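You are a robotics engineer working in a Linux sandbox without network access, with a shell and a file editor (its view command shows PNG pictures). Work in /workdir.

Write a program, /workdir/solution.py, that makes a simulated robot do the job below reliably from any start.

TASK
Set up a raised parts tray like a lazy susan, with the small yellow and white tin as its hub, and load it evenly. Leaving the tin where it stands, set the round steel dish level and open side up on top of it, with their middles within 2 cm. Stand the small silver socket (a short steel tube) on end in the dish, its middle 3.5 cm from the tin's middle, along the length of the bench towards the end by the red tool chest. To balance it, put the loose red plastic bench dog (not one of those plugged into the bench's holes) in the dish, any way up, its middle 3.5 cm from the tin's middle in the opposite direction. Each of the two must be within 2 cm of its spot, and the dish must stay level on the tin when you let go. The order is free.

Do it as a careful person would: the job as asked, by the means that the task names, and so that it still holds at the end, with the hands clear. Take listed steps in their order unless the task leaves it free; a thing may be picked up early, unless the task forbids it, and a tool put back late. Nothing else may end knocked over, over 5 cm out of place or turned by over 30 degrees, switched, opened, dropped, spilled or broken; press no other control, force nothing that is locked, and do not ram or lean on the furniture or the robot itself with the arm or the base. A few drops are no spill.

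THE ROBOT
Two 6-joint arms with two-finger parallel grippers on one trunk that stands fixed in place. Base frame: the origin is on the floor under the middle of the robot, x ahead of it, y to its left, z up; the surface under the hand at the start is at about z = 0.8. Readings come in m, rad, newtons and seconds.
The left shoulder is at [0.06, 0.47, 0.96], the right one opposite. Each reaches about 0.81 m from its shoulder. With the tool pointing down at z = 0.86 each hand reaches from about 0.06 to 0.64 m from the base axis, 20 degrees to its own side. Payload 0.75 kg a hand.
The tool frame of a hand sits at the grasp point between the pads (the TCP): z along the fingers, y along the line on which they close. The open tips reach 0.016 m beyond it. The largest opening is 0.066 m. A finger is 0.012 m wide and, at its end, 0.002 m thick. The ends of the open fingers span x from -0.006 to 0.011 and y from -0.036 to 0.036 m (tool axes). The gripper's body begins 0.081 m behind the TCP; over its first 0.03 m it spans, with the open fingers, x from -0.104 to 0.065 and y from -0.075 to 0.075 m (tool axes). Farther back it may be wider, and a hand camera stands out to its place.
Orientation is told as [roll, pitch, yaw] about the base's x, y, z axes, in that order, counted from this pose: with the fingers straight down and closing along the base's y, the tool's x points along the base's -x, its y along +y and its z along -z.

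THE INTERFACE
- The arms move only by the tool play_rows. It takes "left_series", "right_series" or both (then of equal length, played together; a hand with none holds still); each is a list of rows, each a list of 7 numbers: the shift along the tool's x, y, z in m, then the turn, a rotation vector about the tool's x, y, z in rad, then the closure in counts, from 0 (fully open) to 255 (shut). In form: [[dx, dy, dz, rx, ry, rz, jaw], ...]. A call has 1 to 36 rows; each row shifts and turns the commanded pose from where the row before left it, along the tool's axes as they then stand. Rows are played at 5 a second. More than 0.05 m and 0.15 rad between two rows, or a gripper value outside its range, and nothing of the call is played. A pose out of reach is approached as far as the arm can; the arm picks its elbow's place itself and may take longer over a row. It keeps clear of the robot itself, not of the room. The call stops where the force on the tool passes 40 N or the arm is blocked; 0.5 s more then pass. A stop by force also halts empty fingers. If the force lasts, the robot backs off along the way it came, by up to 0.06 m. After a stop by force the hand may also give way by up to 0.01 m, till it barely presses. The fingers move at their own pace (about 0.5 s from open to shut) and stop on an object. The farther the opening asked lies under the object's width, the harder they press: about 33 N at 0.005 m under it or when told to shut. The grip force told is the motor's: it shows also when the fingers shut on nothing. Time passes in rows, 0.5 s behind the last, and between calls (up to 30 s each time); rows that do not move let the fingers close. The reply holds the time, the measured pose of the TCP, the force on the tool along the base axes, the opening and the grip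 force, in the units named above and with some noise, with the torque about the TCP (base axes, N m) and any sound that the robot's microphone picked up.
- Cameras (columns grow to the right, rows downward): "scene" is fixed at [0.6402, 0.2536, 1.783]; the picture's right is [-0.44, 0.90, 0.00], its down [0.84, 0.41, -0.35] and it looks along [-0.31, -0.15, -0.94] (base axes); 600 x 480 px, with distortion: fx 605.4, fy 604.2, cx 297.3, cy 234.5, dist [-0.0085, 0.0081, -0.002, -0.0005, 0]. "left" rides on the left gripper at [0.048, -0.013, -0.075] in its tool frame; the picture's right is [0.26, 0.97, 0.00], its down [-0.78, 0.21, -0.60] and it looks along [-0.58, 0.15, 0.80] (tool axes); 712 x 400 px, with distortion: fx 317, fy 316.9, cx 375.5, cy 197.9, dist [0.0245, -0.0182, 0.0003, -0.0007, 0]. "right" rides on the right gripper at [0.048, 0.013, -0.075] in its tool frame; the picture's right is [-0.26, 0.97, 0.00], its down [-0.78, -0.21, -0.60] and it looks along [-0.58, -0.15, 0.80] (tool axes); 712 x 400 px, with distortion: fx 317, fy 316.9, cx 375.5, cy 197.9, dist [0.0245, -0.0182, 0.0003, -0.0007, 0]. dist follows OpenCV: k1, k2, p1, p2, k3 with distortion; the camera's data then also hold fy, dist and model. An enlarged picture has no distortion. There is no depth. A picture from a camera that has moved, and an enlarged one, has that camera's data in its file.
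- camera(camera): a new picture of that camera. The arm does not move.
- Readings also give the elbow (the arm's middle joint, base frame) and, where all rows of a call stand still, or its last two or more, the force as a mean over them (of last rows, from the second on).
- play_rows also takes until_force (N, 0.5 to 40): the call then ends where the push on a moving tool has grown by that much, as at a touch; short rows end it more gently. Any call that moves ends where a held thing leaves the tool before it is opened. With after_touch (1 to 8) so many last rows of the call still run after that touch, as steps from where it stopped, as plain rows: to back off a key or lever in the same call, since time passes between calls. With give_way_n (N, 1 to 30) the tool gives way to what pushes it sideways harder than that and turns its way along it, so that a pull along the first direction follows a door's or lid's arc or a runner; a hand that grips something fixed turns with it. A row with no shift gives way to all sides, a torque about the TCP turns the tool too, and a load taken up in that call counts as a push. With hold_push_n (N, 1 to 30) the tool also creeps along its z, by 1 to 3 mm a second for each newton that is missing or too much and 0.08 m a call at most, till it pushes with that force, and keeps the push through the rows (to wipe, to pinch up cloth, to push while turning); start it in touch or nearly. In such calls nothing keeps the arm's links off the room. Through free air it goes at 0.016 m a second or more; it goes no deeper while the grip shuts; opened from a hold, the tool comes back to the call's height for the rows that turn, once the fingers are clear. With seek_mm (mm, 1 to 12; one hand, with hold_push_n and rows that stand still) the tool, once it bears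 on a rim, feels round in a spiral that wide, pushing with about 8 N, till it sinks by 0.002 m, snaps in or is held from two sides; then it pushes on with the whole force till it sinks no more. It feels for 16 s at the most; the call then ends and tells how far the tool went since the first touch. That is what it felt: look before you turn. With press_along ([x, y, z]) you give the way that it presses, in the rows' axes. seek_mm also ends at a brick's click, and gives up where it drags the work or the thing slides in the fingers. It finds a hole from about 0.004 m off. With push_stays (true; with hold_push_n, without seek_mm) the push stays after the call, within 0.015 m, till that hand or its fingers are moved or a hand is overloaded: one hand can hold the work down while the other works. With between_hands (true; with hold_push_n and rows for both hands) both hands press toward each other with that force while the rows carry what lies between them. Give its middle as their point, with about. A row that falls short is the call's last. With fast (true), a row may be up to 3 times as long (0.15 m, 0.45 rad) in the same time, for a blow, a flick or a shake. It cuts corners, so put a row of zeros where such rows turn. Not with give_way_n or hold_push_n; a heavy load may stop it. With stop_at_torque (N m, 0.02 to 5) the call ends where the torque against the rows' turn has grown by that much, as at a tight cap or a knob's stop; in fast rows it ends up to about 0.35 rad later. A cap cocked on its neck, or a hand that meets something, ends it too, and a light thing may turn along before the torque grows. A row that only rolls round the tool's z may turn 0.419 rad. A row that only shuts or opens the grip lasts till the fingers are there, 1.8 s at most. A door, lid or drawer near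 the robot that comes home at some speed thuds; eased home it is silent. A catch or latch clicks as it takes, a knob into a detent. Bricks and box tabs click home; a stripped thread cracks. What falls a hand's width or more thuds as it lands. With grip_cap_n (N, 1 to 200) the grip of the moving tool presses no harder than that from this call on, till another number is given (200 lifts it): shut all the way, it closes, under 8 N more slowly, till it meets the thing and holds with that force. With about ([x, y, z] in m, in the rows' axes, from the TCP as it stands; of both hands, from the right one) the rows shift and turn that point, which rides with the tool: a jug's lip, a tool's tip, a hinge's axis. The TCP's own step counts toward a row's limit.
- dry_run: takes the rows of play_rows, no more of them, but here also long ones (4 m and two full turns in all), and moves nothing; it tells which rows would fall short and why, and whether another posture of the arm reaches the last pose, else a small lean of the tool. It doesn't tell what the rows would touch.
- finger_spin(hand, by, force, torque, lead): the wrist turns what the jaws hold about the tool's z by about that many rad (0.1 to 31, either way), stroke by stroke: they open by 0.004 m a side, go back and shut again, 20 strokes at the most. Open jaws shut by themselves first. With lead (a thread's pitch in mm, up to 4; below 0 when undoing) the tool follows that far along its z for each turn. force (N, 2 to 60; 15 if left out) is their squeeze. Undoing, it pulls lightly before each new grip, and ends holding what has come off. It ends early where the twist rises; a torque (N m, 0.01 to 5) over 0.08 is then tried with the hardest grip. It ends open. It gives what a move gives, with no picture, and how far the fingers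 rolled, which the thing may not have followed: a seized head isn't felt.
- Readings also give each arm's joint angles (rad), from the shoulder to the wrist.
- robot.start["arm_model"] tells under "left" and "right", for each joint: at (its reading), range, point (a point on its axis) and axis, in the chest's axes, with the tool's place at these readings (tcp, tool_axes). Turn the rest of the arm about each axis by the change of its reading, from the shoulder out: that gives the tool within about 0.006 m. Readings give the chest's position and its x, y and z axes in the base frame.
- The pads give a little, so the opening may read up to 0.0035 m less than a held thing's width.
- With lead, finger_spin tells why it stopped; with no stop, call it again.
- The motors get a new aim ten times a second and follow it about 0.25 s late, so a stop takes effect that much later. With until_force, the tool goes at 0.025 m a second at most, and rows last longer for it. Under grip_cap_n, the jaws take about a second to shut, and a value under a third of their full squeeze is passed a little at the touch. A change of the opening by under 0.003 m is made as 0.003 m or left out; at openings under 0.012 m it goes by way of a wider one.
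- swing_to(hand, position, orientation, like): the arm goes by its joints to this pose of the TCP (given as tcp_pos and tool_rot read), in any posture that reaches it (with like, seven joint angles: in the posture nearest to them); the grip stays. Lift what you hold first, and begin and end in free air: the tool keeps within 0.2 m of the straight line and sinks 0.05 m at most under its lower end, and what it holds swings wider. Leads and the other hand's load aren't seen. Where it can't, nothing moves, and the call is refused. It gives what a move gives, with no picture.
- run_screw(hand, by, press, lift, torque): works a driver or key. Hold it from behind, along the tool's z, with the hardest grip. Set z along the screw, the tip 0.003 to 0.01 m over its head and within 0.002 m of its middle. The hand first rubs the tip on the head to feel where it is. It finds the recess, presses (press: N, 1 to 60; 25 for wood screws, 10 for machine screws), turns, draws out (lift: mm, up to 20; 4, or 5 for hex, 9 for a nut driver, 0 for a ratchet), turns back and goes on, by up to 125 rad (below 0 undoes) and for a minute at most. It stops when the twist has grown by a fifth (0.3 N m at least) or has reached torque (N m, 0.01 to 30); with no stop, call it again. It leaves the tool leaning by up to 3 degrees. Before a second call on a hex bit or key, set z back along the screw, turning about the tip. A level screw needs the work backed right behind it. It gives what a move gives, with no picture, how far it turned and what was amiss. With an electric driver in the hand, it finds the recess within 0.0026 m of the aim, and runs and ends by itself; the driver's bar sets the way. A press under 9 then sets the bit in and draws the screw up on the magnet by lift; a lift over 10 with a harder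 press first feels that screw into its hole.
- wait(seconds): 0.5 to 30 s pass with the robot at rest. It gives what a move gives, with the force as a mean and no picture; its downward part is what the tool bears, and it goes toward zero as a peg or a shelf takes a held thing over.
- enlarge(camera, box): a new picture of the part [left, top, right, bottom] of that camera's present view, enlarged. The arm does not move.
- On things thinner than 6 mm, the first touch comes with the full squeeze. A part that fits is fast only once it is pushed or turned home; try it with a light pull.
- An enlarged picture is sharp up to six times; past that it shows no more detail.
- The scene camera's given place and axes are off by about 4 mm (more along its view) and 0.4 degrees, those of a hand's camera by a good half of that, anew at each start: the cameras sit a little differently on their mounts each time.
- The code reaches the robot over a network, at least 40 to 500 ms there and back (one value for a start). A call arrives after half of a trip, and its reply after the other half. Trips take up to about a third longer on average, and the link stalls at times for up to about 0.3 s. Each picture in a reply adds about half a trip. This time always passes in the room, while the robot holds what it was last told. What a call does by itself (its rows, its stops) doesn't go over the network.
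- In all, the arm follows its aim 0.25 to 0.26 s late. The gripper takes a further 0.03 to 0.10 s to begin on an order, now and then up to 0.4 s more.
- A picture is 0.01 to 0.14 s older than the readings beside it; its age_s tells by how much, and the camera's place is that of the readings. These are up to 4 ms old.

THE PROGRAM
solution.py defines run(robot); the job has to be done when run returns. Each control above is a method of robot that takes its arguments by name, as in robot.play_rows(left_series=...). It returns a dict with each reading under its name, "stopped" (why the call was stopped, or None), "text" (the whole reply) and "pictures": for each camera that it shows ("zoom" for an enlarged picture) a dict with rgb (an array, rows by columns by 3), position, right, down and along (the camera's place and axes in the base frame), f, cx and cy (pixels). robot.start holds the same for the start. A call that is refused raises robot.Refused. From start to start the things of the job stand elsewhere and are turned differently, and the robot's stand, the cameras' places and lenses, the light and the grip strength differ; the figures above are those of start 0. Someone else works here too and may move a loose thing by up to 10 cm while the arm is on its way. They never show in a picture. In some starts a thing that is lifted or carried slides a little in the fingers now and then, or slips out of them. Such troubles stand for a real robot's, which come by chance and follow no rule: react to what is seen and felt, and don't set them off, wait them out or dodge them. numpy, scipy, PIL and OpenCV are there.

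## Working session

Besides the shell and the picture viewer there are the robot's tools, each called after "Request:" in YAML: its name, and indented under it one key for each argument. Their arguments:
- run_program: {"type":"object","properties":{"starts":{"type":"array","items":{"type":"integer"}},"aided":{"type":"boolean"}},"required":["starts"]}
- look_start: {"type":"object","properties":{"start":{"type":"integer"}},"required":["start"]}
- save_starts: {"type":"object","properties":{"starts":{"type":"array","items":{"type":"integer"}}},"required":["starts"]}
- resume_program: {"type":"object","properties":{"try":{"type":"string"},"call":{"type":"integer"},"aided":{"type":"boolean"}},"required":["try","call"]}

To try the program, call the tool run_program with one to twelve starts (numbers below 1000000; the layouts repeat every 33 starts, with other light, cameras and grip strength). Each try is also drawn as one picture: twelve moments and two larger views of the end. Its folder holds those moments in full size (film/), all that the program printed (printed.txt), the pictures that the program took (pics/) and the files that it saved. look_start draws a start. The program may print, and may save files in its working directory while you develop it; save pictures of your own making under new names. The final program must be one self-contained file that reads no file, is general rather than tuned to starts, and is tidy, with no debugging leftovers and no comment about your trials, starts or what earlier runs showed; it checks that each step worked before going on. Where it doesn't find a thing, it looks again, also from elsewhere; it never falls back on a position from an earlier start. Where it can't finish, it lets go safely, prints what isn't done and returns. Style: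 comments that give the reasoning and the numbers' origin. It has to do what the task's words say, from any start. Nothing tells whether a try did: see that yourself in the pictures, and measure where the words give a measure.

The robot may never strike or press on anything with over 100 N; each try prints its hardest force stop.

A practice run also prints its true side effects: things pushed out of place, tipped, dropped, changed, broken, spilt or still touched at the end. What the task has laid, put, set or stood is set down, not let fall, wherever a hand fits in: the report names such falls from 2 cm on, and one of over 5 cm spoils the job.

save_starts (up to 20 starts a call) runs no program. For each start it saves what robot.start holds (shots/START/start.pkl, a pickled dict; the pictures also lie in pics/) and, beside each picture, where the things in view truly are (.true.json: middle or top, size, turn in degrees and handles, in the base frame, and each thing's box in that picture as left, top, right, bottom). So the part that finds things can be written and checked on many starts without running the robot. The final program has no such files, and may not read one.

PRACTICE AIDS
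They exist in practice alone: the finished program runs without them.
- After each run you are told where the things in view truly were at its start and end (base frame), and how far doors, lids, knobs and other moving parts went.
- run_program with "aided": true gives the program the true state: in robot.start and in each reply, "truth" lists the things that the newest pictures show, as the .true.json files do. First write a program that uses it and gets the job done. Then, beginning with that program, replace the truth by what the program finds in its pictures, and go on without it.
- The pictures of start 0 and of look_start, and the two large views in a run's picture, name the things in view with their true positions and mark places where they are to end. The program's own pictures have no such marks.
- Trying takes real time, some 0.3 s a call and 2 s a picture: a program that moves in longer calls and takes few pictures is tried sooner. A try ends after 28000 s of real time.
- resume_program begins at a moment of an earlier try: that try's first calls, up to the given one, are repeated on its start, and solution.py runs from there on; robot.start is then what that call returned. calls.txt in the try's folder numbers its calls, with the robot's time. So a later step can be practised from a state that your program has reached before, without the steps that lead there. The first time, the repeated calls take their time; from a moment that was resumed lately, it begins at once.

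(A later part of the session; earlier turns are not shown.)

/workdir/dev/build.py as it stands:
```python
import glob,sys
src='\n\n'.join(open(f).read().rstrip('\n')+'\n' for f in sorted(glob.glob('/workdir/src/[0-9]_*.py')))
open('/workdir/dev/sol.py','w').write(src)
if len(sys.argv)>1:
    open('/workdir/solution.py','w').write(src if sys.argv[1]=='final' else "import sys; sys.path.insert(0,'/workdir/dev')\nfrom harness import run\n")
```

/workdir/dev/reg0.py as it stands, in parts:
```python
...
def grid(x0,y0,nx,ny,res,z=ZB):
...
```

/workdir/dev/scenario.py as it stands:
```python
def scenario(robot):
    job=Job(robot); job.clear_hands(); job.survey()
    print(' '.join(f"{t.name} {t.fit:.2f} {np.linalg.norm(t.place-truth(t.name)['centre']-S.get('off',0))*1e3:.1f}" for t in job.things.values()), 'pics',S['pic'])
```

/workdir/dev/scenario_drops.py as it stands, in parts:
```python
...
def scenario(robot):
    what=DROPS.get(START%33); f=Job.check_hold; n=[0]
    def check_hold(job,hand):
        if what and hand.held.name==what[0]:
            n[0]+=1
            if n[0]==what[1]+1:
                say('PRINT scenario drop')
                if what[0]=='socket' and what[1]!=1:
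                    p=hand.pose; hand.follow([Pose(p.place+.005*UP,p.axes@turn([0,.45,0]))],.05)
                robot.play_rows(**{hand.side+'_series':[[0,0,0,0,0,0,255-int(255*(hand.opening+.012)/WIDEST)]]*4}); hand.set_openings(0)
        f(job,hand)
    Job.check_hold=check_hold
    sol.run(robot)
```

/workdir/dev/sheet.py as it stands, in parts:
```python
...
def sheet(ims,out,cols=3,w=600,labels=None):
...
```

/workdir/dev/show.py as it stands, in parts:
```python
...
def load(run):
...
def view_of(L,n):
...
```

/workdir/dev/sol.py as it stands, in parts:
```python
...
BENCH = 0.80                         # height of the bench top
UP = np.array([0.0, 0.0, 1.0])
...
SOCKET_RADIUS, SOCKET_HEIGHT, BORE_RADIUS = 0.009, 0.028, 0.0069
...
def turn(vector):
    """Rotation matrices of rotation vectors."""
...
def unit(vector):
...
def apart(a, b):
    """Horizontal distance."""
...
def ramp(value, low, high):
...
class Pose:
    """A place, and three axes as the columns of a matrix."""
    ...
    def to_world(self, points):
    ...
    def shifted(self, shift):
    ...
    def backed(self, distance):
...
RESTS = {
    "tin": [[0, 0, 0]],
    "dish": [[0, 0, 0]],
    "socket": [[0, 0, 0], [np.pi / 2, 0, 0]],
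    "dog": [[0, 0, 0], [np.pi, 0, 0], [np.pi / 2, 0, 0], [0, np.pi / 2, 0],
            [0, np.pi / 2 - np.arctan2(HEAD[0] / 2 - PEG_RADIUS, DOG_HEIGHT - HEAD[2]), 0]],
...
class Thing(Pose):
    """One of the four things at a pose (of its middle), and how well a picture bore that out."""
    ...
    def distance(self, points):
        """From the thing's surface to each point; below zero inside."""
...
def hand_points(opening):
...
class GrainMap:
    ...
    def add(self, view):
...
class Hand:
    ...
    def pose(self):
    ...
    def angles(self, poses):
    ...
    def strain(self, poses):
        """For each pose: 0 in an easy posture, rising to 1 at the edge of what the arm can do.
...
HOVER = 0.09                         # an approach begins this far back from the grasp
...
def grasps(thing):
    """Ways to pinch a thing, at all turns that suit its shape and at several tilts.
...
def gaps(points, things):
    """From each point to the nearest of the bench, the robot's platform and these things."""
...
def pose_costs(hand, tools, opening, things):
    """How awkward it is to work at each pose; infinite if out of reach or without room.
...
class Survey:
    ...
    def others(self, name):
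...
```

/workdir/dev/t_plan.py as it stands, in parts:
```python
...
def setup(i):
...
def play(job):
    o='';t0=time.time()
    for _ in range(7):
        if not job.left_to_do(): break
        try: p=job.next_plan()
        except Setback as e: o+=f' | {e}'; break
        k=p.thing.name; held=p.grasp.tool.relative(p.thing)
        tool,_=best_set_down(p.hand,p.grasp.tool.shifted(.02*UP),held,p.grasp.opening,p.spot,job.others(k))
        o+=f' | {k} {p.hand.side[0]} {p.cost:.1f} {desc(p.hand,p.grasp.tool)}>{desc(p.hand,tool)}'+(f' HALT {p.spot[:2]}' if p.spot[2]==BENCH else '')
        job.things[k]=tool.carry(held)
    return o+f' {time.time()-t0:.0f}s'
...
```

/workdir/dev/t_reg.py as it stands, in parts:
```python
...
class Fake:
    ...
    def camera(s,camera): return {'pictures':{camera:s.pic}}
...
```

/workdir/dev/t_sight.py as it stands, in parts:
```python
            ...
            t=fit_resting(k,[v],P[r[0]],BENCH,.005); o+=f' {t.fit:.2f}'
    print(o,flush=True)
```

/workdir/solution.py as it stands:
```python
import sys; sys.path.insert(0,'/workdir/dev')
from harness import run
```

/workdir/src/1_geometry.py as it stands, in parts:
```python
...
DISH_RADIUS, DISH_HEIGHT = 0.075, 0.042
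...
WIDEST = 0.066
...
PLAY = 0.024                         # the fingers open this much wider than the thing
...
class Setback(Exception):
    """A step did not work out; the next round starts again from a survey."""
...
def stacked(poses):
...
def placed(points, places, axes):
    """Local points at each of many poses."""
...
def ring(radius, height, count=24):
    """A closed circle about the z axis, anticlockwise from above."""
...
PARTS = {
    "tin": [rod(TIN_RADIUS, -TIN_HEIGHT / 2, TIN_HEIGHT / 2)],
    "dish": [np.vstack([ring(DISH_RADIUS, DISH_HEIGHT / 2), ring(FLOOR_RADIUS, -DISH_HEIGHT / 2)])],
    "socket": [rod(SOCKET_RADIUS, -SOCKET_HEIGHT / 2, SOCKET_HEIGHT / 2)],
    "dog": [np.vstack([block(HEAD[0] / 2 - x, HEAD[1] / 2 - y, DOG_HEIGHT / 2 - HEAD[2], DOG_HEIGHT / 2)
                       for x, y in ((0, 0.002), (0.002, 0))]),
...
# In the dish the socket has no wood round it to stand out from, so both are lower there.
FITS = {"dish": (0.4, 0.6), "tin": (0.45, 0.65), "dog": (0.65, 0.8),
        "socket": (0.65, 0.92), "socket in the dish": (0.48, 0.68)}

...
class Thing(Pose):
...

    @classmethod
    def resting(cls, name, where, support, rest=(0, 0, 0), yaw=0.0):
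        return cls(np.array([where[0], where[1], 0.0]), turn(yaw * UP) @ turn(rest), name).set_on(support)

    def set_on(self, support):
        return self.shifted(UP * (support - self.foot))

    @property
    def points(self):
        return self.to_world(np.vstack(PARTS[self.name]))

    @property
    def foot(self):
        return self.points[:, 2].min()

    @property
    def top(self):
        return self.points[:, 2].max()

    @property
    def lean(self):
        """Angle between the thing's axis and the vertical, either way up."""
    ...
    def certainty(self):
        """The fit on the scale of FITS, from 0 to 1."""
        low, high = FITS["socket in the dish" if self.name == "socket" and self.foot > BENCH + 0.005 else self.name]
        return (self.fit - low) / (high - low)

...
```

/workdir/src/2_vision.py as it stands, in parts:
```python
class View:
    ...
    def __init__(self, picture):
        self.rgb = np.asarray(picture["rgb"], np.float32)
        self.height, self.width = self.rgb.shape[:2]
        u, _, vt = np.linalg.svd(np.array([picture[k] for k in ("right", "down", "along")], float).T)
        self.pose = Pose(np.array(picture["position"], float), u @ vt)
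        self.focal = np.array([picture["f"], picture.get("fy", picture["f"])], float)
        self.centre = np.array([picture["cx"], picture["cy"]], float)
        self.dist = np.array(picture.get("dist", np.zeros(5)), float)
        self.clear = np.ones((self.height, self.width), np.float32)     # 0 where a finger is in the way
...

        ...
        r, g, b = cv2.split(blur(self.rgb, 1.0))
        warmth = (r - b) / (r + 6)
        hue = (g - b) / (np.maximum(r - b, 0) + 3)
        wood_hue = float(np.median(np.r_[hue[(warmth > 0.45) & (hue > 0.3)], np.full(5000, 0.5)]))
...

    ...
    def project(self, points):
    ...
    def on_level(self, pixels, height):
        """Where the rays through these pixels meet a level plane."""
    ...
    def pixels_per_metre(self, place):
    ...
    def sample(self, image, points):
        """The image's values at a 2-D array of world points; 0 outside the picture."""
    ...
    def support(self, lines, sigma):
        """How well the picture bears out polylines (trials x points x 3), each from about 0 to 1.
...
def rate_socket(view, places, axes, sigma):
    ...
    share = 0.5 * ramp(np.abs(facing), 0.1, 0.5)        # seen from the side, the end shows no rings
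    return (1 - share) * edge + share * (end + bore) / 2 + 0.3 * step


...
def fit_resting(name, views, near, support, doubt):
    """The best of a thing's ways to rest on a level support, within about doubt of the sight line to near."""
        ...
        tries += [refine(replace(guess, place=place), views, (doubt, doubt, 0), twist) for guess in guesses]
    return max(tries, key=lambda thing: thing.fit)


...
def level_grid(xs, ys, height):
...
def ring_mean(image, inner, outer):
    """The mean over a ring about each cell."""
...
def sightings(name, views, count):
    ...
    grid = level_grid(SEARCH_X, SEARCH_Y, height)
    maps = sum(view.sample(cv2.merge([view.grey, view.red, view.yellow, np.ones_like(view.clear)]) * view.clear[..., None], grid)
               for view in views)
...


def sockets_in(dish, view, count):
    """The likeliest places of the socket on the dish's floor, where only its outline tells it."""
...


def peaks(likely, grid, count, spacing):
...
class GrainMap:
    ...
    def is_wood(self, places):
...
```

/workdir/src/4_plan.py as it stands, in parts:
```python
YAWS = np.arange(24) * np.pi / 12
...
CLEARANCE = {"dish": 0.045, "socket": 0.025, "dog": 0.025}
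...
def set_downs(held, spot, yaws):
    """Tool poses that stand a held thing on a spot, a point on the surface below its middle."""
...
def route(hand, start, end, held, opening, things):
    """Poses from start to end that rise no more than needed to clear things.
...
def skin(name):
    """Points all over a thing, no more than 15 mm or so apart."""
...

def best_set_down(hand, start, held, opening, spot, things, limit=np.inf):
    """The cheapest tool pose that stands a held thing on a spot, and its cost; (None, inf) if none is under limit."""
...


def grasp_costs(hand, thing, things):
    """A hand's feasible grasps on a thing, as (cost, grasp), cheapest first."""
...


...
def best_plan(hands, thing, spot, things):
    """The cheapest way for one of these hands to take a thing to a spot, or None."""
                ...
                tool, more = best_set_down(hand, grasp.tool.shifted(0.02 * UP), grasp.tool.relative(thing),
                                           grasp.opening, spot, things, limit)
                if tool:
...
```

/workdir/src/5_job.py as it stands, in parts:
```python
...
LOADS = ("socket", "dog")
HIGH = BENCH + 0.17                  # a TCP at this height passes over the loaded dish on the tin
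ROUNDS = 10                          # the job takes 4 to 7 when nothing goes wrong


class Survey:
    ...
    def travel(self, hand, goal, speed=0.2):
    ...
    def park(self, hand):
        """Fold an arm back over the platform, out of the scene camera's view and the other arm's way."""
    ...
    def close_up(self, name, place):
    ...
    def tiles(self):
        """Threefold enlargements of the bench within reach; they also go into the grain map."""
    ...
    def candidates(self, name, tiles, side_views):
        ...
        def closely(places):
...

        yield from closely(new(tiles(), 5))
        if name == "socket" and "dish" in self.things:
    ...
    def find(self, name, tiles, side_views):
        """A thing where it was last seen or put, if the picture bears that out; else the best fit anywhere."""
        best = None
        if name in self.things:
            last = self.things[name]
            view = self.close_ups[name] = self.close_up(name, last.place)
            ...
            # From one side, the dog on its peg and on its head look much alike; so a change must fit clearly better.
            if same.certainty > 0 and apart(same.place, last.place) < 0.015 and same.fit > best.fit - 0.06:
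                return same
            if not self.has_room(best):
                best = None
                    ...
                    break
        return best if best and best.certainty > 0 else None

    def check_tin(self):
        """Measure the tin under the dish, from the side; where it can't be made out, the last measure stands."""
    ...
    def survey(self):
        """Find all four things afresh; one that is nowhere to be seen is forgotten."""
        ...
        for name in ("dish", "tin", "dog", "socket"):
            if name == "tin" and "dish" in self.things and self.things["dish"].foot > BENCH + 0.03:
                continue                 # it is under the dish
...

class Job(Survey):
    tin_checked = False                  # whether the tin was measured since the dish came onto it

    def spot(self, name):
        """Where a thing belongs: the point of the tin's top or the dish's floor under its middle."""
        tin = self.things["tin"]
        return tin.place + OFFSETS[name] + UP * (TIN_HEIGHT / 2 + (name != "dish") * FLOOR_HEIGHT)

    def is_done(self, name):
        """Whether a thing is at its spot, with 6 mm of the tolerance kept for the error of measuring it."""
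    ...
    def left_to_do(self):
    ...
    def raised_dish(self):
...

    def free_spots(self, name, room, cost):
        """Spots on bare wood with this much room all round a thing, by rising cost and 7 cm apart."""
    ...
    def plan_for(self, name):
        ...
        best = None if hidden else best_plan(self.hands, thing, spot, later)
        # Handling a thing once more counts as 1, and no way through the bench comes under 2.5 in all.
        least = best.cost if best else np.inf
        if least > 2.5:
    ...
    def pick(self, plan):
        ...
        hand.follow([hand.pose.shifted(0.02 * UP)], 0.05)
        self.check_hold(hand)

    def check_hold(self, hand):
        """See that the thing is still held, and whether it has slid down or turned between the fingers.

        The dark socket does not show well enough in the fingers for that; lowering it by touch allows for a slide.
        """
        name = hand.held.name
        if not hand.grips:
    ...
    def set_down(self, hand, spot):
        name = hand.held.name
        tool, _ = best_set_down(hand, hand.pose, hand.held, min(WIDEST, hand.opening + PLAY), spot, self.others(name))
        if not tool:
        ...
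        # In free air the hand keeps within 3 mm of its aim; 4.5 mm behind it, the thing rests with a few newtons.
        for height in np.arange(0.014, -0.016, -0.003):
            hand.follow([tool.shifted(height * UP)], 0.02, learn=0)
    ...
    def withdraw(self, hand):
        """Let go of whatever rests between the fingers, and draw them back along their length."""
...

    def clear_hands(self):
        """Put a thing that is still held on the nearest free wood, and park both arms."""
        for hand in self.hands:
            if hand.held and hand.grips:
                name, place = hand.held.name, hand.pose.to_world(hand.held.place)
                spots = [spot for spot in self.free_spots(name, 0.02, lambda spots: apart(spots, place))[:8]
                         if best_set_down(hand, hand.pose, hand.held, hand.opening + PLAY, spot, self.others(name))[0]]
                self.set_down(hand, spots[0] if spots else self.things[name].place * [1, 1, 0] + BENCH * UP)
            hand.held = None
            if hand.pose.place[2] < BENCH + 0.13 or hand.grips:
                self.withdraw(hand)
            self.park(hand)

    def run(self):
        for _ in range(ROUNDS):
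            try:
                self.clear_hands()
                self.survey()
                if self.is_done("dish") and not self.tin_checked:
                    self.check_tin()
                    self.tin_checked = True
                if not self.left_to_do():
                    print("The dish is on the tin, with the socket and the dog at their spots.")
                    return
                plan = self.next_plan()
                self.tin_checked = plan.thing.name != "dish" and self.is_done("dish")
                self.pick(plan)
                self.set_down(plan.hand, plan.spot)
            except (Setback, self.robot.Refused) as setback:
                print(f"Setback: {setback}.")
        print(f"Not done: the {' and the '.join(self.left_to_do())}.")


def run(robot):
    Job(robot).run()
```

```bash
cd /workdir && python - <<'E'
p='src/2_vision.py'; s=open(p).read()
s=s.replace('''        warmth = (r - b) / (r + 6)
        hue =''','''        self.warmth = warmth = (r - b) / (r + 6)
        hue =''')
old=s[s.index("    maps = sum(view.sample(cv2.merge("):s.index("def sockets_in")]
new='''    maps = sum(np.array([view.sample(image * view.clear, grid) for image in (view.grey, view.red, view.yellow, 1 - view.warmth, 1)])
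               for view in views)
    grey, red, yellow, pallor, shown = maps / np.maximum(maps[-1], 0.5)
    wood = (shown - grey) * (1 - red)
    if name == "dish":
        likely = ring_mean(grey, 0, 0.07) * ring_mean(grey, 0.062, 0.072) * ring_mean(wood, 0.078, 0.088)
    elif name == "tin":
        likely = ring_mean(grey, 0.015, 0.034) ** 2 * ring_mean(wood, 0.04, 0.06) * (0.3 + ring_mean(yellow, 0, 0.008))
    elif name == "socket":
        # It mirrors the wood and may be far from grey, but it is always paler than the wood round it.
        around = ring_mean(wood, 0.014, 0.022)
        likely = ramp(ring_mean(pallor, 0, 0.008) * around / (ring_mean(pallor * wood, 0.014, 0.022) + 0.01), 1.1, 1.7) * around ** 2
    else:
        likely = ring_mean(red, 0, 0.022) * (0.3 + ring_mean(1 - red, 0.035, 0.045)) * (0.5 + ring_mean(wood, 0.03, 0.05))
    within_reach = ramp(grid[..., 0], 0.8, 0.55)
    return peaks(likely * within_reach, grid, count, 0.025 if name == "socket" else 0.045)


'''
s=s.replace(old,new)
open(p,'w').write(s)
p='dev/t_sight.py'; s=open(p).read()
s=s.replace("    print(o,flush","""        if k in('tin','dish','socket'):
            F=[fit_resting(k,[max(tiles,key=lambda v:-np.abs(v.project(p)-(300,240)).max())],p,BENCH,.005).fit for p in P[:5] if apart(p,c)>.03]
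            o+=f' false {max(F+[0]):.2f}'
    print(o,flush""")
open(p,'w').write(s)
E
python dev/build.py; python dev/t_sight.py 016 012 011
```

```text
1_start0 | dish #0 0.78 false 0.78 | tin #0 0.78 false 0.18 | socket #0 1.04 false 0.70 | dog #0 0.98
1_start1 | dish #0 0.73 false 0.73 | tin #0 0.70 false 0.20 | socket #0 0.92 false 0.64 | dog #0 0.92
_start17 | dish #0 0.81 false 0.81 | tin #0 0.75 false 0.18 | socket #0 1.05 false 0.80 | dog #0 0.98
1_start3 | dish #0 0.79 false 0.78 | tin #0 0.77 false 0.18 | socket #0 0.99 false 0.66 | dog #0 1.01
1_start5 | dish #0 0.60 false 0.60 | tin #0 0.79 false 0.23 | socket #0 1.07 false 0.86 | dog #0 0.95
1_start7 | dish #0 0.85 false 0.12 | tin #0 0.79 false 0.25 | socket #0 1.01 false 0.70 | dog #0 0.99
_start10 | dish #0 0.74 false 0.74 | tin #0 0.76 false 0.19 | socket #0 1.12 false 0.75 | dog #0 1.01
2_start2 | dish #0 0.81 false 0.81 | tin #0 0.74 false 0.16 | socket #0 1.07 false 0.89 | dog #0 0.93
2_start4 | dish #0 0.64 false 0.73 | tin #0 0.74 false 0.15 | socket #0 1.00 false 0.61 | dog #0 0.97
2_start6 | dish #0 0.69 false 0.13 | tin #0 0.75 false 0.21 | socket #0 1.03 false 0.75 | dog #0 1.02
2_start8 | dish #0 0.72 false 0.72 | tin #0 0.54 false 0.17 | socket #0 1.05 false 0.78 | dog #0 0.99
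2_start9 | dish #0 0.80 false 0.80 | tin #0 0.81 false 0.17 | socket #0 1.06 false 0.87 | dog #0 0.99
start114 | dish #0 0.70 false 0.75 | tin #0 0.80 false 0.20 | socket #0 1.03 false 0.74 | dog #0 1.03
start118 | dish #0 0.66 false 0.10 | tin #0 0.82 false 0.27 | socket #0 0.87 false 0.78 | dog #0 0.98
_start13 | dish #0 0.68 false 0.17 | tin #0 0.81 false 0.18 | socket #0 0.99 false 0.74 | dog #0 0.97
_start14 | dish #0 0.79 false 0.79 | tin #0 0.81 false 0.18 | socket #0 1.01 false 0.70 | dog #0 1.00
_start34 | dish #0 0.64 false 0.64 | tin #0 0.65 false 0.19 | socket #0 0.94 false 0.64 | dog #0 1.03
_start36 | dish #0 0.72 false 0.72 | tin #0 0.68 false 0.19 | socket #0 1.04 false 0.59 | dog #0 0.99
_start48 | dish #0 0.78 false 0.14 | tin #0 0.78 false 0.19 | socket #0 0.90 false 0.78 | dog #0 1.03
_start51 | dish #0 0.69 false 0.14 | tin #0 0.80 false 0.19 | socket #0 0.90 false 0.80 | dog #0 0.98
_start69 | dish #0 0.75 false 0.75 | tin #0 0.77 false 0.17 | socket #0 0.95 false 0.62 | dog #0 0.90
_start74 | dish #0 0.71 false 0.71 | tin #0 0.73 false 0.23 | socket #0 1.04 false 0.75 | dog #0 0.96
_start75 | dish #0 0.70 false 0.70 | tin #0 0.71 false 0.20 | socket #0 1.09 false 0.54 | dog #0 1.00
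6_start8 | dish #0 0.72 false 0.72 | tin #0 0.55 false 0.17 | socket #0 1.05 false 0.78 | dog #0 0.99
```

```bash
cd /workdir && cat > /tmp/a.py <<'E'
import sys; sys.path.insert(0,'/workdir/dev')
from t_plan import *
from show import load
L=load('012_start2'); job=setup(2)
for k in('tin','dish','dog','socket'):
    f=[f for f in L if f['kind']=='fit' and f['name']==k and f['n']<=59 and f['fit']>.7 and (k!='tin' or f['n']<20)][-1]
    job.things[k]=Thing(f['place'],f['axes'],k,f['fit']); print(k,f['place'],f['axes'][:,0],f['axes'][:,2])
d=job.things['dog']
for h in job.hands:
    G=grasps(d); tools=[g.tool for g in G]
    st=np.max([h.strain([c(t) for t in tools]) for c in (lambda t:t,lambda t:t.shifted(.03*UP),lambda t:t.backed(HOVER))],0)
    print(h.side,'strain',st); print('cost',pose_costs(h,tools,G[0].opening,job.others('dog')+[d]))
    print(np.array([gaps(t.to_world(hand_points(.066)),job.others('dog')+[d]).min()*1e3 for t in tools]))
    print(h.angles(tools)[[3,6,13,16]])
E
python /tmp/a.py
```

```text
tin [0.32 0.04 0.84] [1. 0. 0.] [0. 0. 1.]
dish [0.32 0.04 0.89] [1. 0. 0.] [0. 0. 1.]
dog [ 0.44 -0.04  0.81] [ 0.58 -0.82  0.  ] [-0.82 -0.58  0.  ]
socket [0.32 0.08 0.9 ] [1. 0. 0.] [0. 0. 1.]
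left strain [2. 2. 2. 2. 2. 2. 2. 2. 2. 2. 2. 2. 2. 2. 2. 2. 2. 2. 2. 2.]
cost [inf inf inf inf inf inf inf inf inf inf inf inf inf inf inf inf inf inf inf inf]
[-0.04  0.03 -0.23  1.8   4.26  2.44  3.65  3.68  3.95  4.33  2.54  3.64  1.6   3.93  1.72 -0.09  0.7  -0.09  0.44 -0.22]
[[-0.95  1.48  0.   -0.    1.67  1.58]
 [-0.8   1.51  0.   -0.49  1.7   1.68]
 [-0.94  1.48  0.   -0.    1.67 -1.56]
 [-1.09  1.51  0.    0.49  1.69 -1.66]]
right strain [1.09 0.63 0.92 1.02 2.   2.   2.   2.   2.11 2.44 2.08 2.   2.   0.85 0.   0.   0.26 0.82 1.1  1.65]
cost [inf inf inf inf inf inf inf inf inf inf inf inf inf inf inf inf inf inf inf inf]
[-0.04  0.03 -0.23  1.8   4.26  2.44  3.65  3.68  3.95  4.33  2.54  3.64  1.6   3.93  1.72 -0.09  0.7  -0.09  0.44 -0.22]
[[ 0.84  1.09  0.75  0.    1.3  -2.91]
 [ 0.81  1.51  0.    0.11  2.11 -2.91]
 [ 0.84  1.12  0.7  -0.    1.32  0.23]
 [ 0.89  0.82  1.35 -0.26  0.51  0.48]]
```

```bash
cd /workdir && cat >> /tmp/a.py <<'E'
P=hand_points(.066)
for i in (1,2,13,14,15,16,17):
    W=tools[i].to_world(P)
    print(i,'bench %.1f'%((W[:,2].min()-BENCH)*1e3),*[f"{t.name} {t.distance(W).min()*1e3:.1f} at {P[t.distance(W).argmin()]*1e3}" for t in job.things.values() if t.name in('dish','dog')])
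E
python /tmp/a.py | tail -7
```

```text
1 bench 3.6 dish 0.0 at [  0. -78. -67.] dog 11.0 at [-5. 33.  8.]
2 bench 4.0 dish -0.2 at [-38. -78. -88.] dog 11.0 at [-5. 33.  8.]
13 bench 5.0 dish 3.9 at [ 20.  78. -67.] dog 11.0 at [  3. -33.  16.]
14 bench 4.3 dish 1.7 at [ 20.  78. -67.] dog 11.0 at [ -2. -33.  16.]
15 bench 3.8 dish -0.1 at [ 20.  78. -67.] dog 11.0 at [ 11. -33.   8.]
16 bench 3.6 dish 0.7 at [ 20.  78. -67.] dog 11.0 at [  3. -33.  16.]
17 bench 3.7 dish -0.1 at [  0.  78. -67.] dog 11.0 at [  3. -33.  16.]
```

```bash
cd /workdir && python - <<'E'
p='src/5_job.py'; s=open(p).read()
old=s[s.index("    def free_spots(self"):s.index("    # Handling\n")]
new='''    def is_hidden(self, places):
        """Whether the dish, when it is on the tin, hides each of these places from the scene camera."""
        dish = self.raised_dish()
        return apart(self.overview.on_level(self.overview.project(places), dish.top), dish.place) < DISH_RADIUS

    def free_spots(self, name, near):
        """Six spots of bare wood in plain view, with 4 cm of room all round a thing; the nearest first."""
        radius = DISH_RADIUS if name == "dish" else 0.035
        spots = level_grid(np.arange(0.3, 0.53, 0.02), np.arange(-0.56, 0.57, 0.02), BENCH).reshape(-1, 3)
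        discs = spots[:, None] + np.vstack([ring(r, 0) for r in np.linspace(0, radius, 4)])
        keep = (self.grain.is_wood(discs).mean(1) > 0.97) & ~self.is_hidden(discs).any(1)
        for thing in self.others(name) + [self.raised_dish()]:
            keep &= apart(spots, thing.place) > radius + 0.04 + apart(thing.points, thing.place).max()
        chosen = []
        for spot in sorted(spots[keep], key=lambda spot: apart(spot, near)):
            if all(apart(spot, other) > 0.07 for other in chosen):
                chosen.append(spot)
        return chosen[:6]

    def plan_aside(self, name):
        """The cheapest move that takes a thing down to the bench."""
        thing = self.things[name]
        plans = [best_plan(self.hands, thing, spot, self.others(name)) for spot in self.free_spots(name, thing.place)]
        return min(filter(None, plans), key=lambda plan: plan.cost, default=None)

    def plan_for(self, name):
        """The next move that brings a thing towards its spot: straight there, or to a better place on the bench."""
        if name not in self.things:
            return None
        thing, spot, later = self.things[name], self.spot(name), self.others(name)
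        must_move = False
        if name != "dish" and not self.is_done("dish"):
            later = [self.raised_dish() if other.name == "dish" else other for other in later]
            must_move = name in self.stuck or self.is_hidden(thing.place + ring(0.03, 0)).any()
        best = None if must_move else best_plan(self.hands, thing, spot, later)
        # Handling a thing once more counts as 1, and no way by the bench comes under 2.5 in all.
        least = best.cost if best else np.inf
        if least > 2.5:
            for halt in self.free_spots(name, BOTH_REACH):
                first = best_plan(self.hands, thing, halt, self.others(name))
                second = first and best_plan(self.hands, Thing.resting(name, halt, BENCH), spot, later)
                if second and first.cost + second.cost + 1 < least:
                    best, least = first, first.cost + second.cost + 1
        return best

    def moves(self):
        """The moves that could come next, best first; None for one that no hand can make.

        The dish goes up before the loads, but after any load that has to change places on the bench.
        If a load ends up hidden or out of reach beside the raised dish, the dish comes down again.
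        It is only ever moved after it was emptied.
        """
        in_dish = [name for name in LOADS if name in self.things and self.things[name].is_raised]
        plans = {name: self.plan_for(name) for name in LOADS if not self.is_done(name)}
        if self.is_done("dish"):
            self.stuck = {name for name in plans if not plans[name]}
            yield from (plans.get(name) for name in in_dish)
            if not self.stuck:
                yield from plans.values()
        yield from (self.plan_aside(name) for name in in_dish)
        yield from (plan for plan in plans.values() if plan and plan.spot[2] == BENCH)
        if self.is_done("dish"):
            yield self.plan_aside("dish")
        elif not self.stuck:
            yield self.plan_for("dish")

    def next_plan(self):
        missing = [name for name in PARTS if name not in self.things]
        plan = "tin" not in missing and "dish" not in missing and next(filter(None, self.moves()), None)
        if not plan:
            raise Setback(f"the {missing[0]} is not to be seen" if missing else "no hand can make the next move")
        self.stuck.discard(plan.thing.name)
        return plan

'''
s=s.replace(old,new)
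s=s.replace('''class Job(Survey):
    tin_checked = False                  # whether the tin was measured since the dish came onto it

''','''class Job(Survey):
    """The choice of each next move, and the handling."""

    def __init__(self, robot):
        super().__init__(robot)
        self.tin_checked = False         # whether the tin was measured since the dish came onto it
        self.stuck = set()               # loads that no hand could get at while the dish was up

''')
s=s.replace('''ROUNDS = 10                          # the job takes 4 to 7 when nothing goes wrong
''','''BOTH_REACH = np.array([0.25, 0, BENCH])          # the nearer to this, the better both hands get at a place
ROUNDS = 14                          # the job takes 4 to 7 when nothing goes wrong
''')
old=s[s.index("    def clear_hands(self):"):s.index("def run(robot):")]
new='''    def clear_hands(self):
        """Put a thing that is still held back on the bench, and park both arms."""
        for hand in self.hands:
            if hand.held and hand.grips:
                name = hand.held.name
                origin = self.things[name].place * [1, 1, 0] + BENCH * UP
                spots = (spot for spot in self.free_spots(name, origin)
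                         if best_set_down(hand, hand.pose, hand.held, spot, self.others(name))[0])
                self.set_down(hand, next(spots, origin))
            hand.held = None
            if hand.pose.place[2] < BENCH + 0.13 or hand.grips:
                self.withdraw(hand)
            self.park(hand)

    def run(self):
        idle = 0                         # rounds in a row in which no move was to be found
        for rounds_left in reversed(range(ROUNDS)):
            try:
                self.clear_hands()
                self.survey()
                if self.is_done("dish") and not self.tin_checked:
                    self.check_tin()
                    self.tin_checked = True
                if not self.left_to_do() or not rounds_left or idle == 2:
                    break
                idle += 1
                plan = self.next_plan()
                idle = 0
                self.tin_checked = plan.thing.name != "dish" and self.is_done("dish")
                self.pick(plan)
                self.set_down(plan.hand, plan.spot)
            except (Setback, self.robot.Refused) as setback:
                print(f"Setback: {setback}.")
        if self.left_to_do():
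            print(f"Not done: the {' and the '.join(self.left_to_do())}.")
        else:
            print("The dish is on the tin, with the socket and the dog at their spots.")


'''
s=s.replace(old,new)
s=s.replace("tool, _ = best_set_down(hand, hand.pose, hand.held, min(WIDEST, hand.opening + PLAY), spot, self.others(name))",
            "tool, _ = best_set_down(hand, hand.pose, hand.held, spot, self.others(name))")
s=s.replace('''        self.check_hold(hand)
        tool = min(set_downs(hand.held, spot, YAWS), key=tool.angle_to)
        self.travel(''','''        self.check_hold(hand)
        if name == "dish" and spot[2] > BENCH:
            # The arm may hide the tin now, but bare wood in its place is a sure sign.
            view = self.close_up("tin", spot)
            if view.sample(view.wood, (spot + ring(0.025, 0))[None]).mean() > 0.5:
                raise Setback("the tin is not where it was")
        tool = min(set_downs(hand.held, spot, YAWS), key=tool.angle_to)
        self.travel(''')
s=s.replace("np.arange(0.014, -0.016, -0.003)","np.arange(0.014, -0.023, -0.003)")
s=s.replace('''self.things["dish"].foot > BENCH + 0.03:''','''self.things["dish"].is_raised:''')
# find: a faint match where it was put is the last resort
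s=s.replace('''        best = None
        if name in self.things:
            last = self.things[name]''','''        best = faint = None
        if name in self.things:
            last = self.things[name]''')
s=s.replace('''            if same.certainty > 0 and apart(same.place, last.place) < 0.015 and same.fit > best.fit - 0.06:
                return same
''','''            if apart(same.place, last.place) < 0.015 and same.fit > best.fit - 0.06:
                if same.certainty > 0:
                    return same
                faint = same if same.certainty > -0.5 else None      # will do if it is nowhere else
''')
s=s.replace("return best if best and best.certainty > 0 else None","return best if best and best.certainty > 0 else faint")
s=s.replace("yield from closely(new(tiles(), 5))","yield from closely(new(tiles(), 6))")
open(p,'w').write(s)

p='src/1_geometry.py'; s=open(p).read()
s=s.replace('''    @property
    def lean(self):''','''    @property
    def is_raised(self):
        """Whether it stands on the tin or in the dish."""
        return self.foot > BENCH + 0.005

    @property
    def lean(self):''')
s=s.replace('self.name == "socket" and self.foot > BENCH + 0.005 else','self.name == "socket" and self.is_raised else')
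s=s.replace('"tin": (0.45, 0.65)','"tin": (0.35, 0.5)').replace('"socket": (0.65, 0.92)','"socket": (0.65, 0.87)')
open(p,'w').write(s)

p='src/4_plan.py'; s=open(p).read()
old=s[s.index("def best_set_down("):s.index("def grasp_costs(")]
new='''def best_set_down(hand, start, held, spot, things, width=None, limit=np.inf):
    """The cheapest tool pose that stands a held thing on a spot, and its cost; (None, inf) if none is under limit."""
    tools, width = set_downs(held, spot, YAWS), width or hand.opening
    if tools:
        places, axes = stacked(tools)
        turning = np.abs(hand.angles(tools) - hand.angles([start]))[:, 3:].sum(1)
        costs = pose_costs(hand, tools, min(WIDEST, width + PLAY), things) + 0.05 * turning
        # Just before it lands, the thing itself must have 3 mm of room.
        costs[gaps(placed(held.to_world(skin(held.name)), places + 0.004 * UP, axes), things).min(1) < 0.003] = np.inf
        if held.name == "socket":        # either end will do, but it is meant to stand hexagon up
            costs += 4 * ((axes @ held.axes)[:, 2, 2] < 0)
        for i in np.argsort(costs)[:3]:
            above = tools[i].shifted(CLEARANCE[held.name] * UP)
            if costs[i] < limit and hand.strain(route(hand, start, above, held, width, things)).max() < 1.1:
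                return tools[i], costs[i]
    return None, np.inf


'''
s=s.replace(old,new)
s=s.replace("grasp.opening, spot, things, limit)","spot, things, grasp.width, limit)")
open(p,'w').write(s)
p='dev/t_plan.py'; s=open(p).read()
s=s.replace("held,p.grasp.opening,p.spot,job.others(k))","held,p.spot,job.others(k),p.grasp.width)").replace("range(7)","range(10)")
open(p,'w').write(s)
E
python dev/build.py; (python dev/t_plan.py 0 1 2 3 4 5 6 7 8 9 > /tmp/p1 &  python dev/t_plan.py 10 11 12 13 14 15 16 17 18 19 > /tmp/p2; wait); cat /tmp/p1 /tmp/p2 | sed 's/ t *[0-9]* s[0-9.]*>t *[0-9]* s[0-9.]*//g'
```

```text
 0  | dish l 0.9 | socket r 2.6 | dog r 1.5 3s
 1  | dog r 0.8 HALT [ 0.46 -0.12] | dish l 0.9 | socket l 1.3 | dog r 1.4 2s
 2  | dish l 0.9 | socket r 1.7 | dog r 1.0 1s
 3  | dog r 0.8 HALT [ 0.36 -0.22] | dish l 0.9 | socket r 1.9 | dog r 1.3 2s
 4  | dish l 0.9 | socket r 1.6 | dog r 1.1 1s
 5  | dish l 0.9 | socket r 0.5 | dog r 0.7 1s
 6  | dish l 1.9 | socket r 1.0 | dog r 0.8 1s
 7  | socket r 0.6 HALT [ 0.32 -0.1 ] | dog r 0.9 HALT [ 0.4  -0.14] | dish l 0.9 | socket l 1.6 | dog r 1.3 4s
 8  | dish l 0.9 | socket r 0.9 | dog r 0.9 1s
 9  | socket r 0.6 HALT [ 0.32 -0.02] | dish l 0.9 | socket l 0.9 | dog r 2.3 2s
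10  | dish l 0.9 | socket r 1.2 | dog r 0.8 1s
11  | dish l 0.9 | socket r 0.9 | dog r 0.7 1s
12  | dish r 0.9-0.0 | socket r 0.5 | dog r 0.6 1s
13  | socket r 0.6 HALT [ 0.32 -0.08] | dish l 0.9 | socket l 1.3 | dog r 2.3 3s
14  | socket r 0.5 HALT [ 0.32 -0.12] | dish l 0.9 | socket r 1.7 | dog r 1.4 2s
15  | socket r 0.5 HALT [ 0.32 -0.26] | dish r 0.9 | socket r 0.7 | dog r 0.7 2s
16  | dish l 0.9 | socket r 1.7 | dog r 1.1 1s
17  | dog r 0.6 HALT [ 0.36 -0.06] | dish r 0.9 | socket r 0.5 | dog r 0.6 1s
18  | dish l 0.9 | socket r 0.6 | dog r 0.7 1s
19  | socket l 0.7 HALT [0.32 0.04] | dish l 0.9 | socket l 0.5 | dog l 1.4 2s
```

```bash
cd /workdir && cat > /tmp/a.py <<'E'
import sys; sys.path.insert(0,'/workdir/dev')
from show import *
np.set_printoptions(precision=2,suppress=True,linewidth=190)
L=load('012_start6'); ims=[];lab=[]; seen=set()
for f in L:
    if f['kind']=='fit' and f['name']=='socket' and abs(f['axes'][2,2])<.3 and f['fit']>.6 and f['n'] not in seen:
        seen.add(f['n']); v,e,k=view_of(L,f['n']); v.pose=Pose(*f['cam']); t=Thing(f['place'],f['axes'],'socket')
        c=v.project(t.place); R=v.pixels_per_metre(t.place)*.025; Z=150/R
        ims.append(cv2.warpAffine(np.uint8(255*(v.rgb/255)**.7),np.array([[Z,0,-(c[0]-R)*Z],[0,Z,-(c[1]-R)*Z]]),(300,300),flags=cv2.INTER_CUBIC)); lab.append(f"{f['n']} {f['fit']:.2f}")
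        cv2.circle(ims[-1],np.int32((v.project(t.to_world([0,0,.02]))-c+R)*Z),4,(0,255,0))
        eye=v.pose.place-t.place; axis=t.axes[:,2]; side=unit(np.cross(axis,eye)); frame=np.stack([np.cross(side,axis),side,axis],-1)
        zs=np.arange(-.012,.0121,.001)
        arc=lambda z:np.roll(ring(SOCKET_RADIUS,z)[:-1],4,0)[:9]
        print(f['n'],np.array([v.support(placed(arc(z),t.place[None],frame[None]),1)[0][0] for z in zs]))
print(zs*1e3); print(e['truth']['thirteen millimetre socket'])
sheet(ims,'/workdir/view/a.png',4,280,lab)
E
python /tmp/a.py
```

```text
63 [-0.46 -0.76 -0.72 -0.7  -0.48 -0.59 -0.77 -0.79 -0.75 -0.74 -0.61 -0.47 -0.32 -0.42 -0.5  -0.23 -0.1  -0.22 -0.55 -0.45 -0.62 -0.53 -0.69 -0.7  -0.6 ]
74 [-0.52 -0.73 -0.73 -0.73 -0.56 -0.55 -0.8  -0.81 -0.78 -0.75 -0.68 -0.49 -0.33 -0.45 -0.42 -0.29 -0.1  -0.23 -0.55 -0.4  -0.63 -0.52 -0.59 -0.64 -0.67]
75 [ 0.67  0.56  0.41  0.15 -0.04 -0.09 -0.09 -0.24 -0.43 -0.46 -0.29 -0.23 -0.2  -0.1  -0.    0.15  0.24  0.19  0.15  0.05  0.15  0.33  0.51  0.74  0.82]
76 [ 0.76  0.61  0.26  0.01  0.23  0.35  0.18 -0.13 -0.28 -0.2  -0.28 -0.11 -0.04  0.11  0.26  0.29  0.18  0.18  0.22  0.22  0.34  0.37  0.53  0.61  0.75]
77 [ 0.72  0.47  0.33  0.18  0.26  0.4   0.35  0.2   0.02 -0.06  0.   -0.01  0.21  0.12  0.15  0.13  0.14  0.14  0.26  0.26  0.38  0.53  0.64  0.64  0.72]
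78 [0.28 0.17 0.25 0.42 0.47 0.56 0.42 0.2  0.03 0.1  0.24 0.38 0.46 0.55 0.6  0.57 0.5  0.51 0.46 0.42 0.39 0.44 0.5  0.58 0.65]
[-12. -11. -10.  -9.  -8.  -7.  -6.  -5.  -4.  -3.  -2.  -1.   0.   1.   2.   3.   4.   5.   6.   7.   8.   9.  10.  11.  12.]
{'name': 'thirteen millimetre socket', 'centre': [0.515, -0.27, 0.808], 'size': [0.019, 0.018, 0.028], 'yaw': 13.0, 'tilt': 90, 'foot_top_z': [0.795, 0.821], 'at': 78}
```

View /workdir/view/a.png

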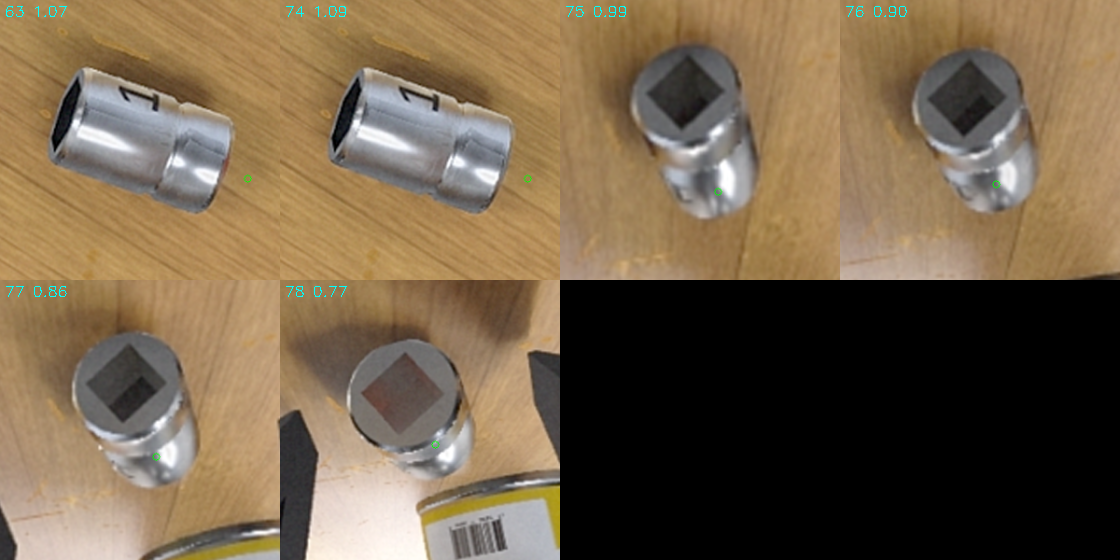

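```bash
cd /workdir && python - <<'E'
p='src/2_vision.py'; s=open(p).read()
s=s.replace('''    return (1 - share) * edge + share * (end + bore) / 2 + 0.3 * step
''','''    lying = 1 - np.abs(axes[:, 2, 2])                   # then its sides would fit any straight edge, too
    return (1 - share) * edge + share * (end + bore) / 2 + 0.3 * step - 0.12 * lying
''')
s=s.replace('''    return max(tries, key=lambda thing: thing.fit)
''','''    best = max(tries, key=lambda thing: thing.fit)
    return right_way_round(best, views[0]) if name == "socket" and best.lean > 0.5 else best


def right_way_round(socket, view):
    """A lying socket with its own z towards its hexagon. A groove 4 mm off its middle marks the other end."""
    axis = socket.axes[:, 2]
    arc = socket.place + SOCKET_RADIUS * turn(np.outer(np.linspace(-1, 1, 9), axis)) @ UP
    (ahead, behind), _ = view.support(np.array([arc + 0.004 * axis, arc - 0.004 * axis]), 1)
    return socket if behind > ahead else replace(socket, axes=socket.axes * [1, -1, -1])
''')
open(p,'w').write(s)
E
python dev/build.py stub; sed -i 's/^DROPS=.*/DROPS={2:("socket",1),6:("socket",0),8:("dish",1),10:("socket",1),11:("dish",2),12:("socket",2),74:("socket",0)}/; s/DROPS.get(START%33)/DROPS.get(START)/' dev/scenario_drops.py; cp dev/scenario_drops.py dev/scenario.py
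cat > /tmp/a.py <<'E'
import sys; sys.path.insert(0,'/workdir/dev')
from t_plan import *
from show import *
L=load('012_start6'); v,e,k=view_of(L,63); t=fit_resting('socket',[v],np.array([.515,-.27,.808]),BENCH,.005); print(t.fit,t.axes[:,2],v.project([t.place,t.to_world([0,0,.02])]))
job=setup(6); job.things['socket']=t; job.things['dish']=job.raised_dish(); print(play(job),job.things['socket'].axes[2,2])
for yaw in np.arange(8)*np.pi/4:
    job=setup(6); job.things['socket']=Thing.resting('socket',[.42,-.2],BENCH,RESTS['socket'][1],yaw); job.things['dish']=job.raised_dish(); print(play(job),job.things['socket'].axes[2,2].round())
L=load('012_start2'); job=setup(2)
for k in('tin','dish','dog','socket'):
    f=[f for f in L if f['kind']=='fit' and f['name']==k and f['n']<=59 and f['fit']>.7 and (k!='tin' or f['n']<20)][-1]
    job.things[k]=Thing(f['place'],f['axes'],k,f['fit'])
print(play(job))
E
python /tmp/a.py | sed 's/ s[0-9.-]*>t/>/g'
```

```text
0.9475353920268549 [-0.21  0.98  0.  ] [[298.35 242.31]
 [236.64 219.86]]
 | dish r 0.9 t20>20 s0.0 HALT [0.38 0.06] | no hand can make the next move 2s 2.220446049250313e-16
 | socket r 4.1 t36>54 s0.2 | dog r 0.8 t10>10 s0.0 1s 1.0
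 | socket r 4.9 t52>38 s0.0 | dog r 0.8 t10>10 s0.0 1s 1.0
 | socket r 8.7 t45>45 s0.1 | dog r 0.8 t10>10 s0.0 0s -1.0
 | dish r 0.9 t20>20 s0.0 HALT [0.38 0.06] | no hand can make the next move 2s 0.0
 | socket r 8.1 t36>54 s0.2 | dog r 0.8 t10>10 s0.0 1s -1.0
 | socket r 8.9 t52>38 s0.0 | dog r 0.8 t10>10 s0.0 1s -1.0
 | socket r 4.7 t45>45 s0.1 | dog r 0.8 t10>10 s0.0 0s 1.0
 | dish r 0.9 t20>20 s0.0 HALT [0.38 0.06] | no hand can make the next move 2s 0.0
 | socket l 0.5 t 0> 0 s0.0 HALT [0.44 0.22] | dish l 0.9 t20>20 s0.0 HALT [0.42 0.36] | dog r 0.9 t10>10 s0.0 HALT [ 0.36 -0.18] | dish l 0.9 t20>20 s0.0 | socket l 0.5 t 0> 0 s0.0 | dog r 1.3 t15>15 s0.1 4s
```

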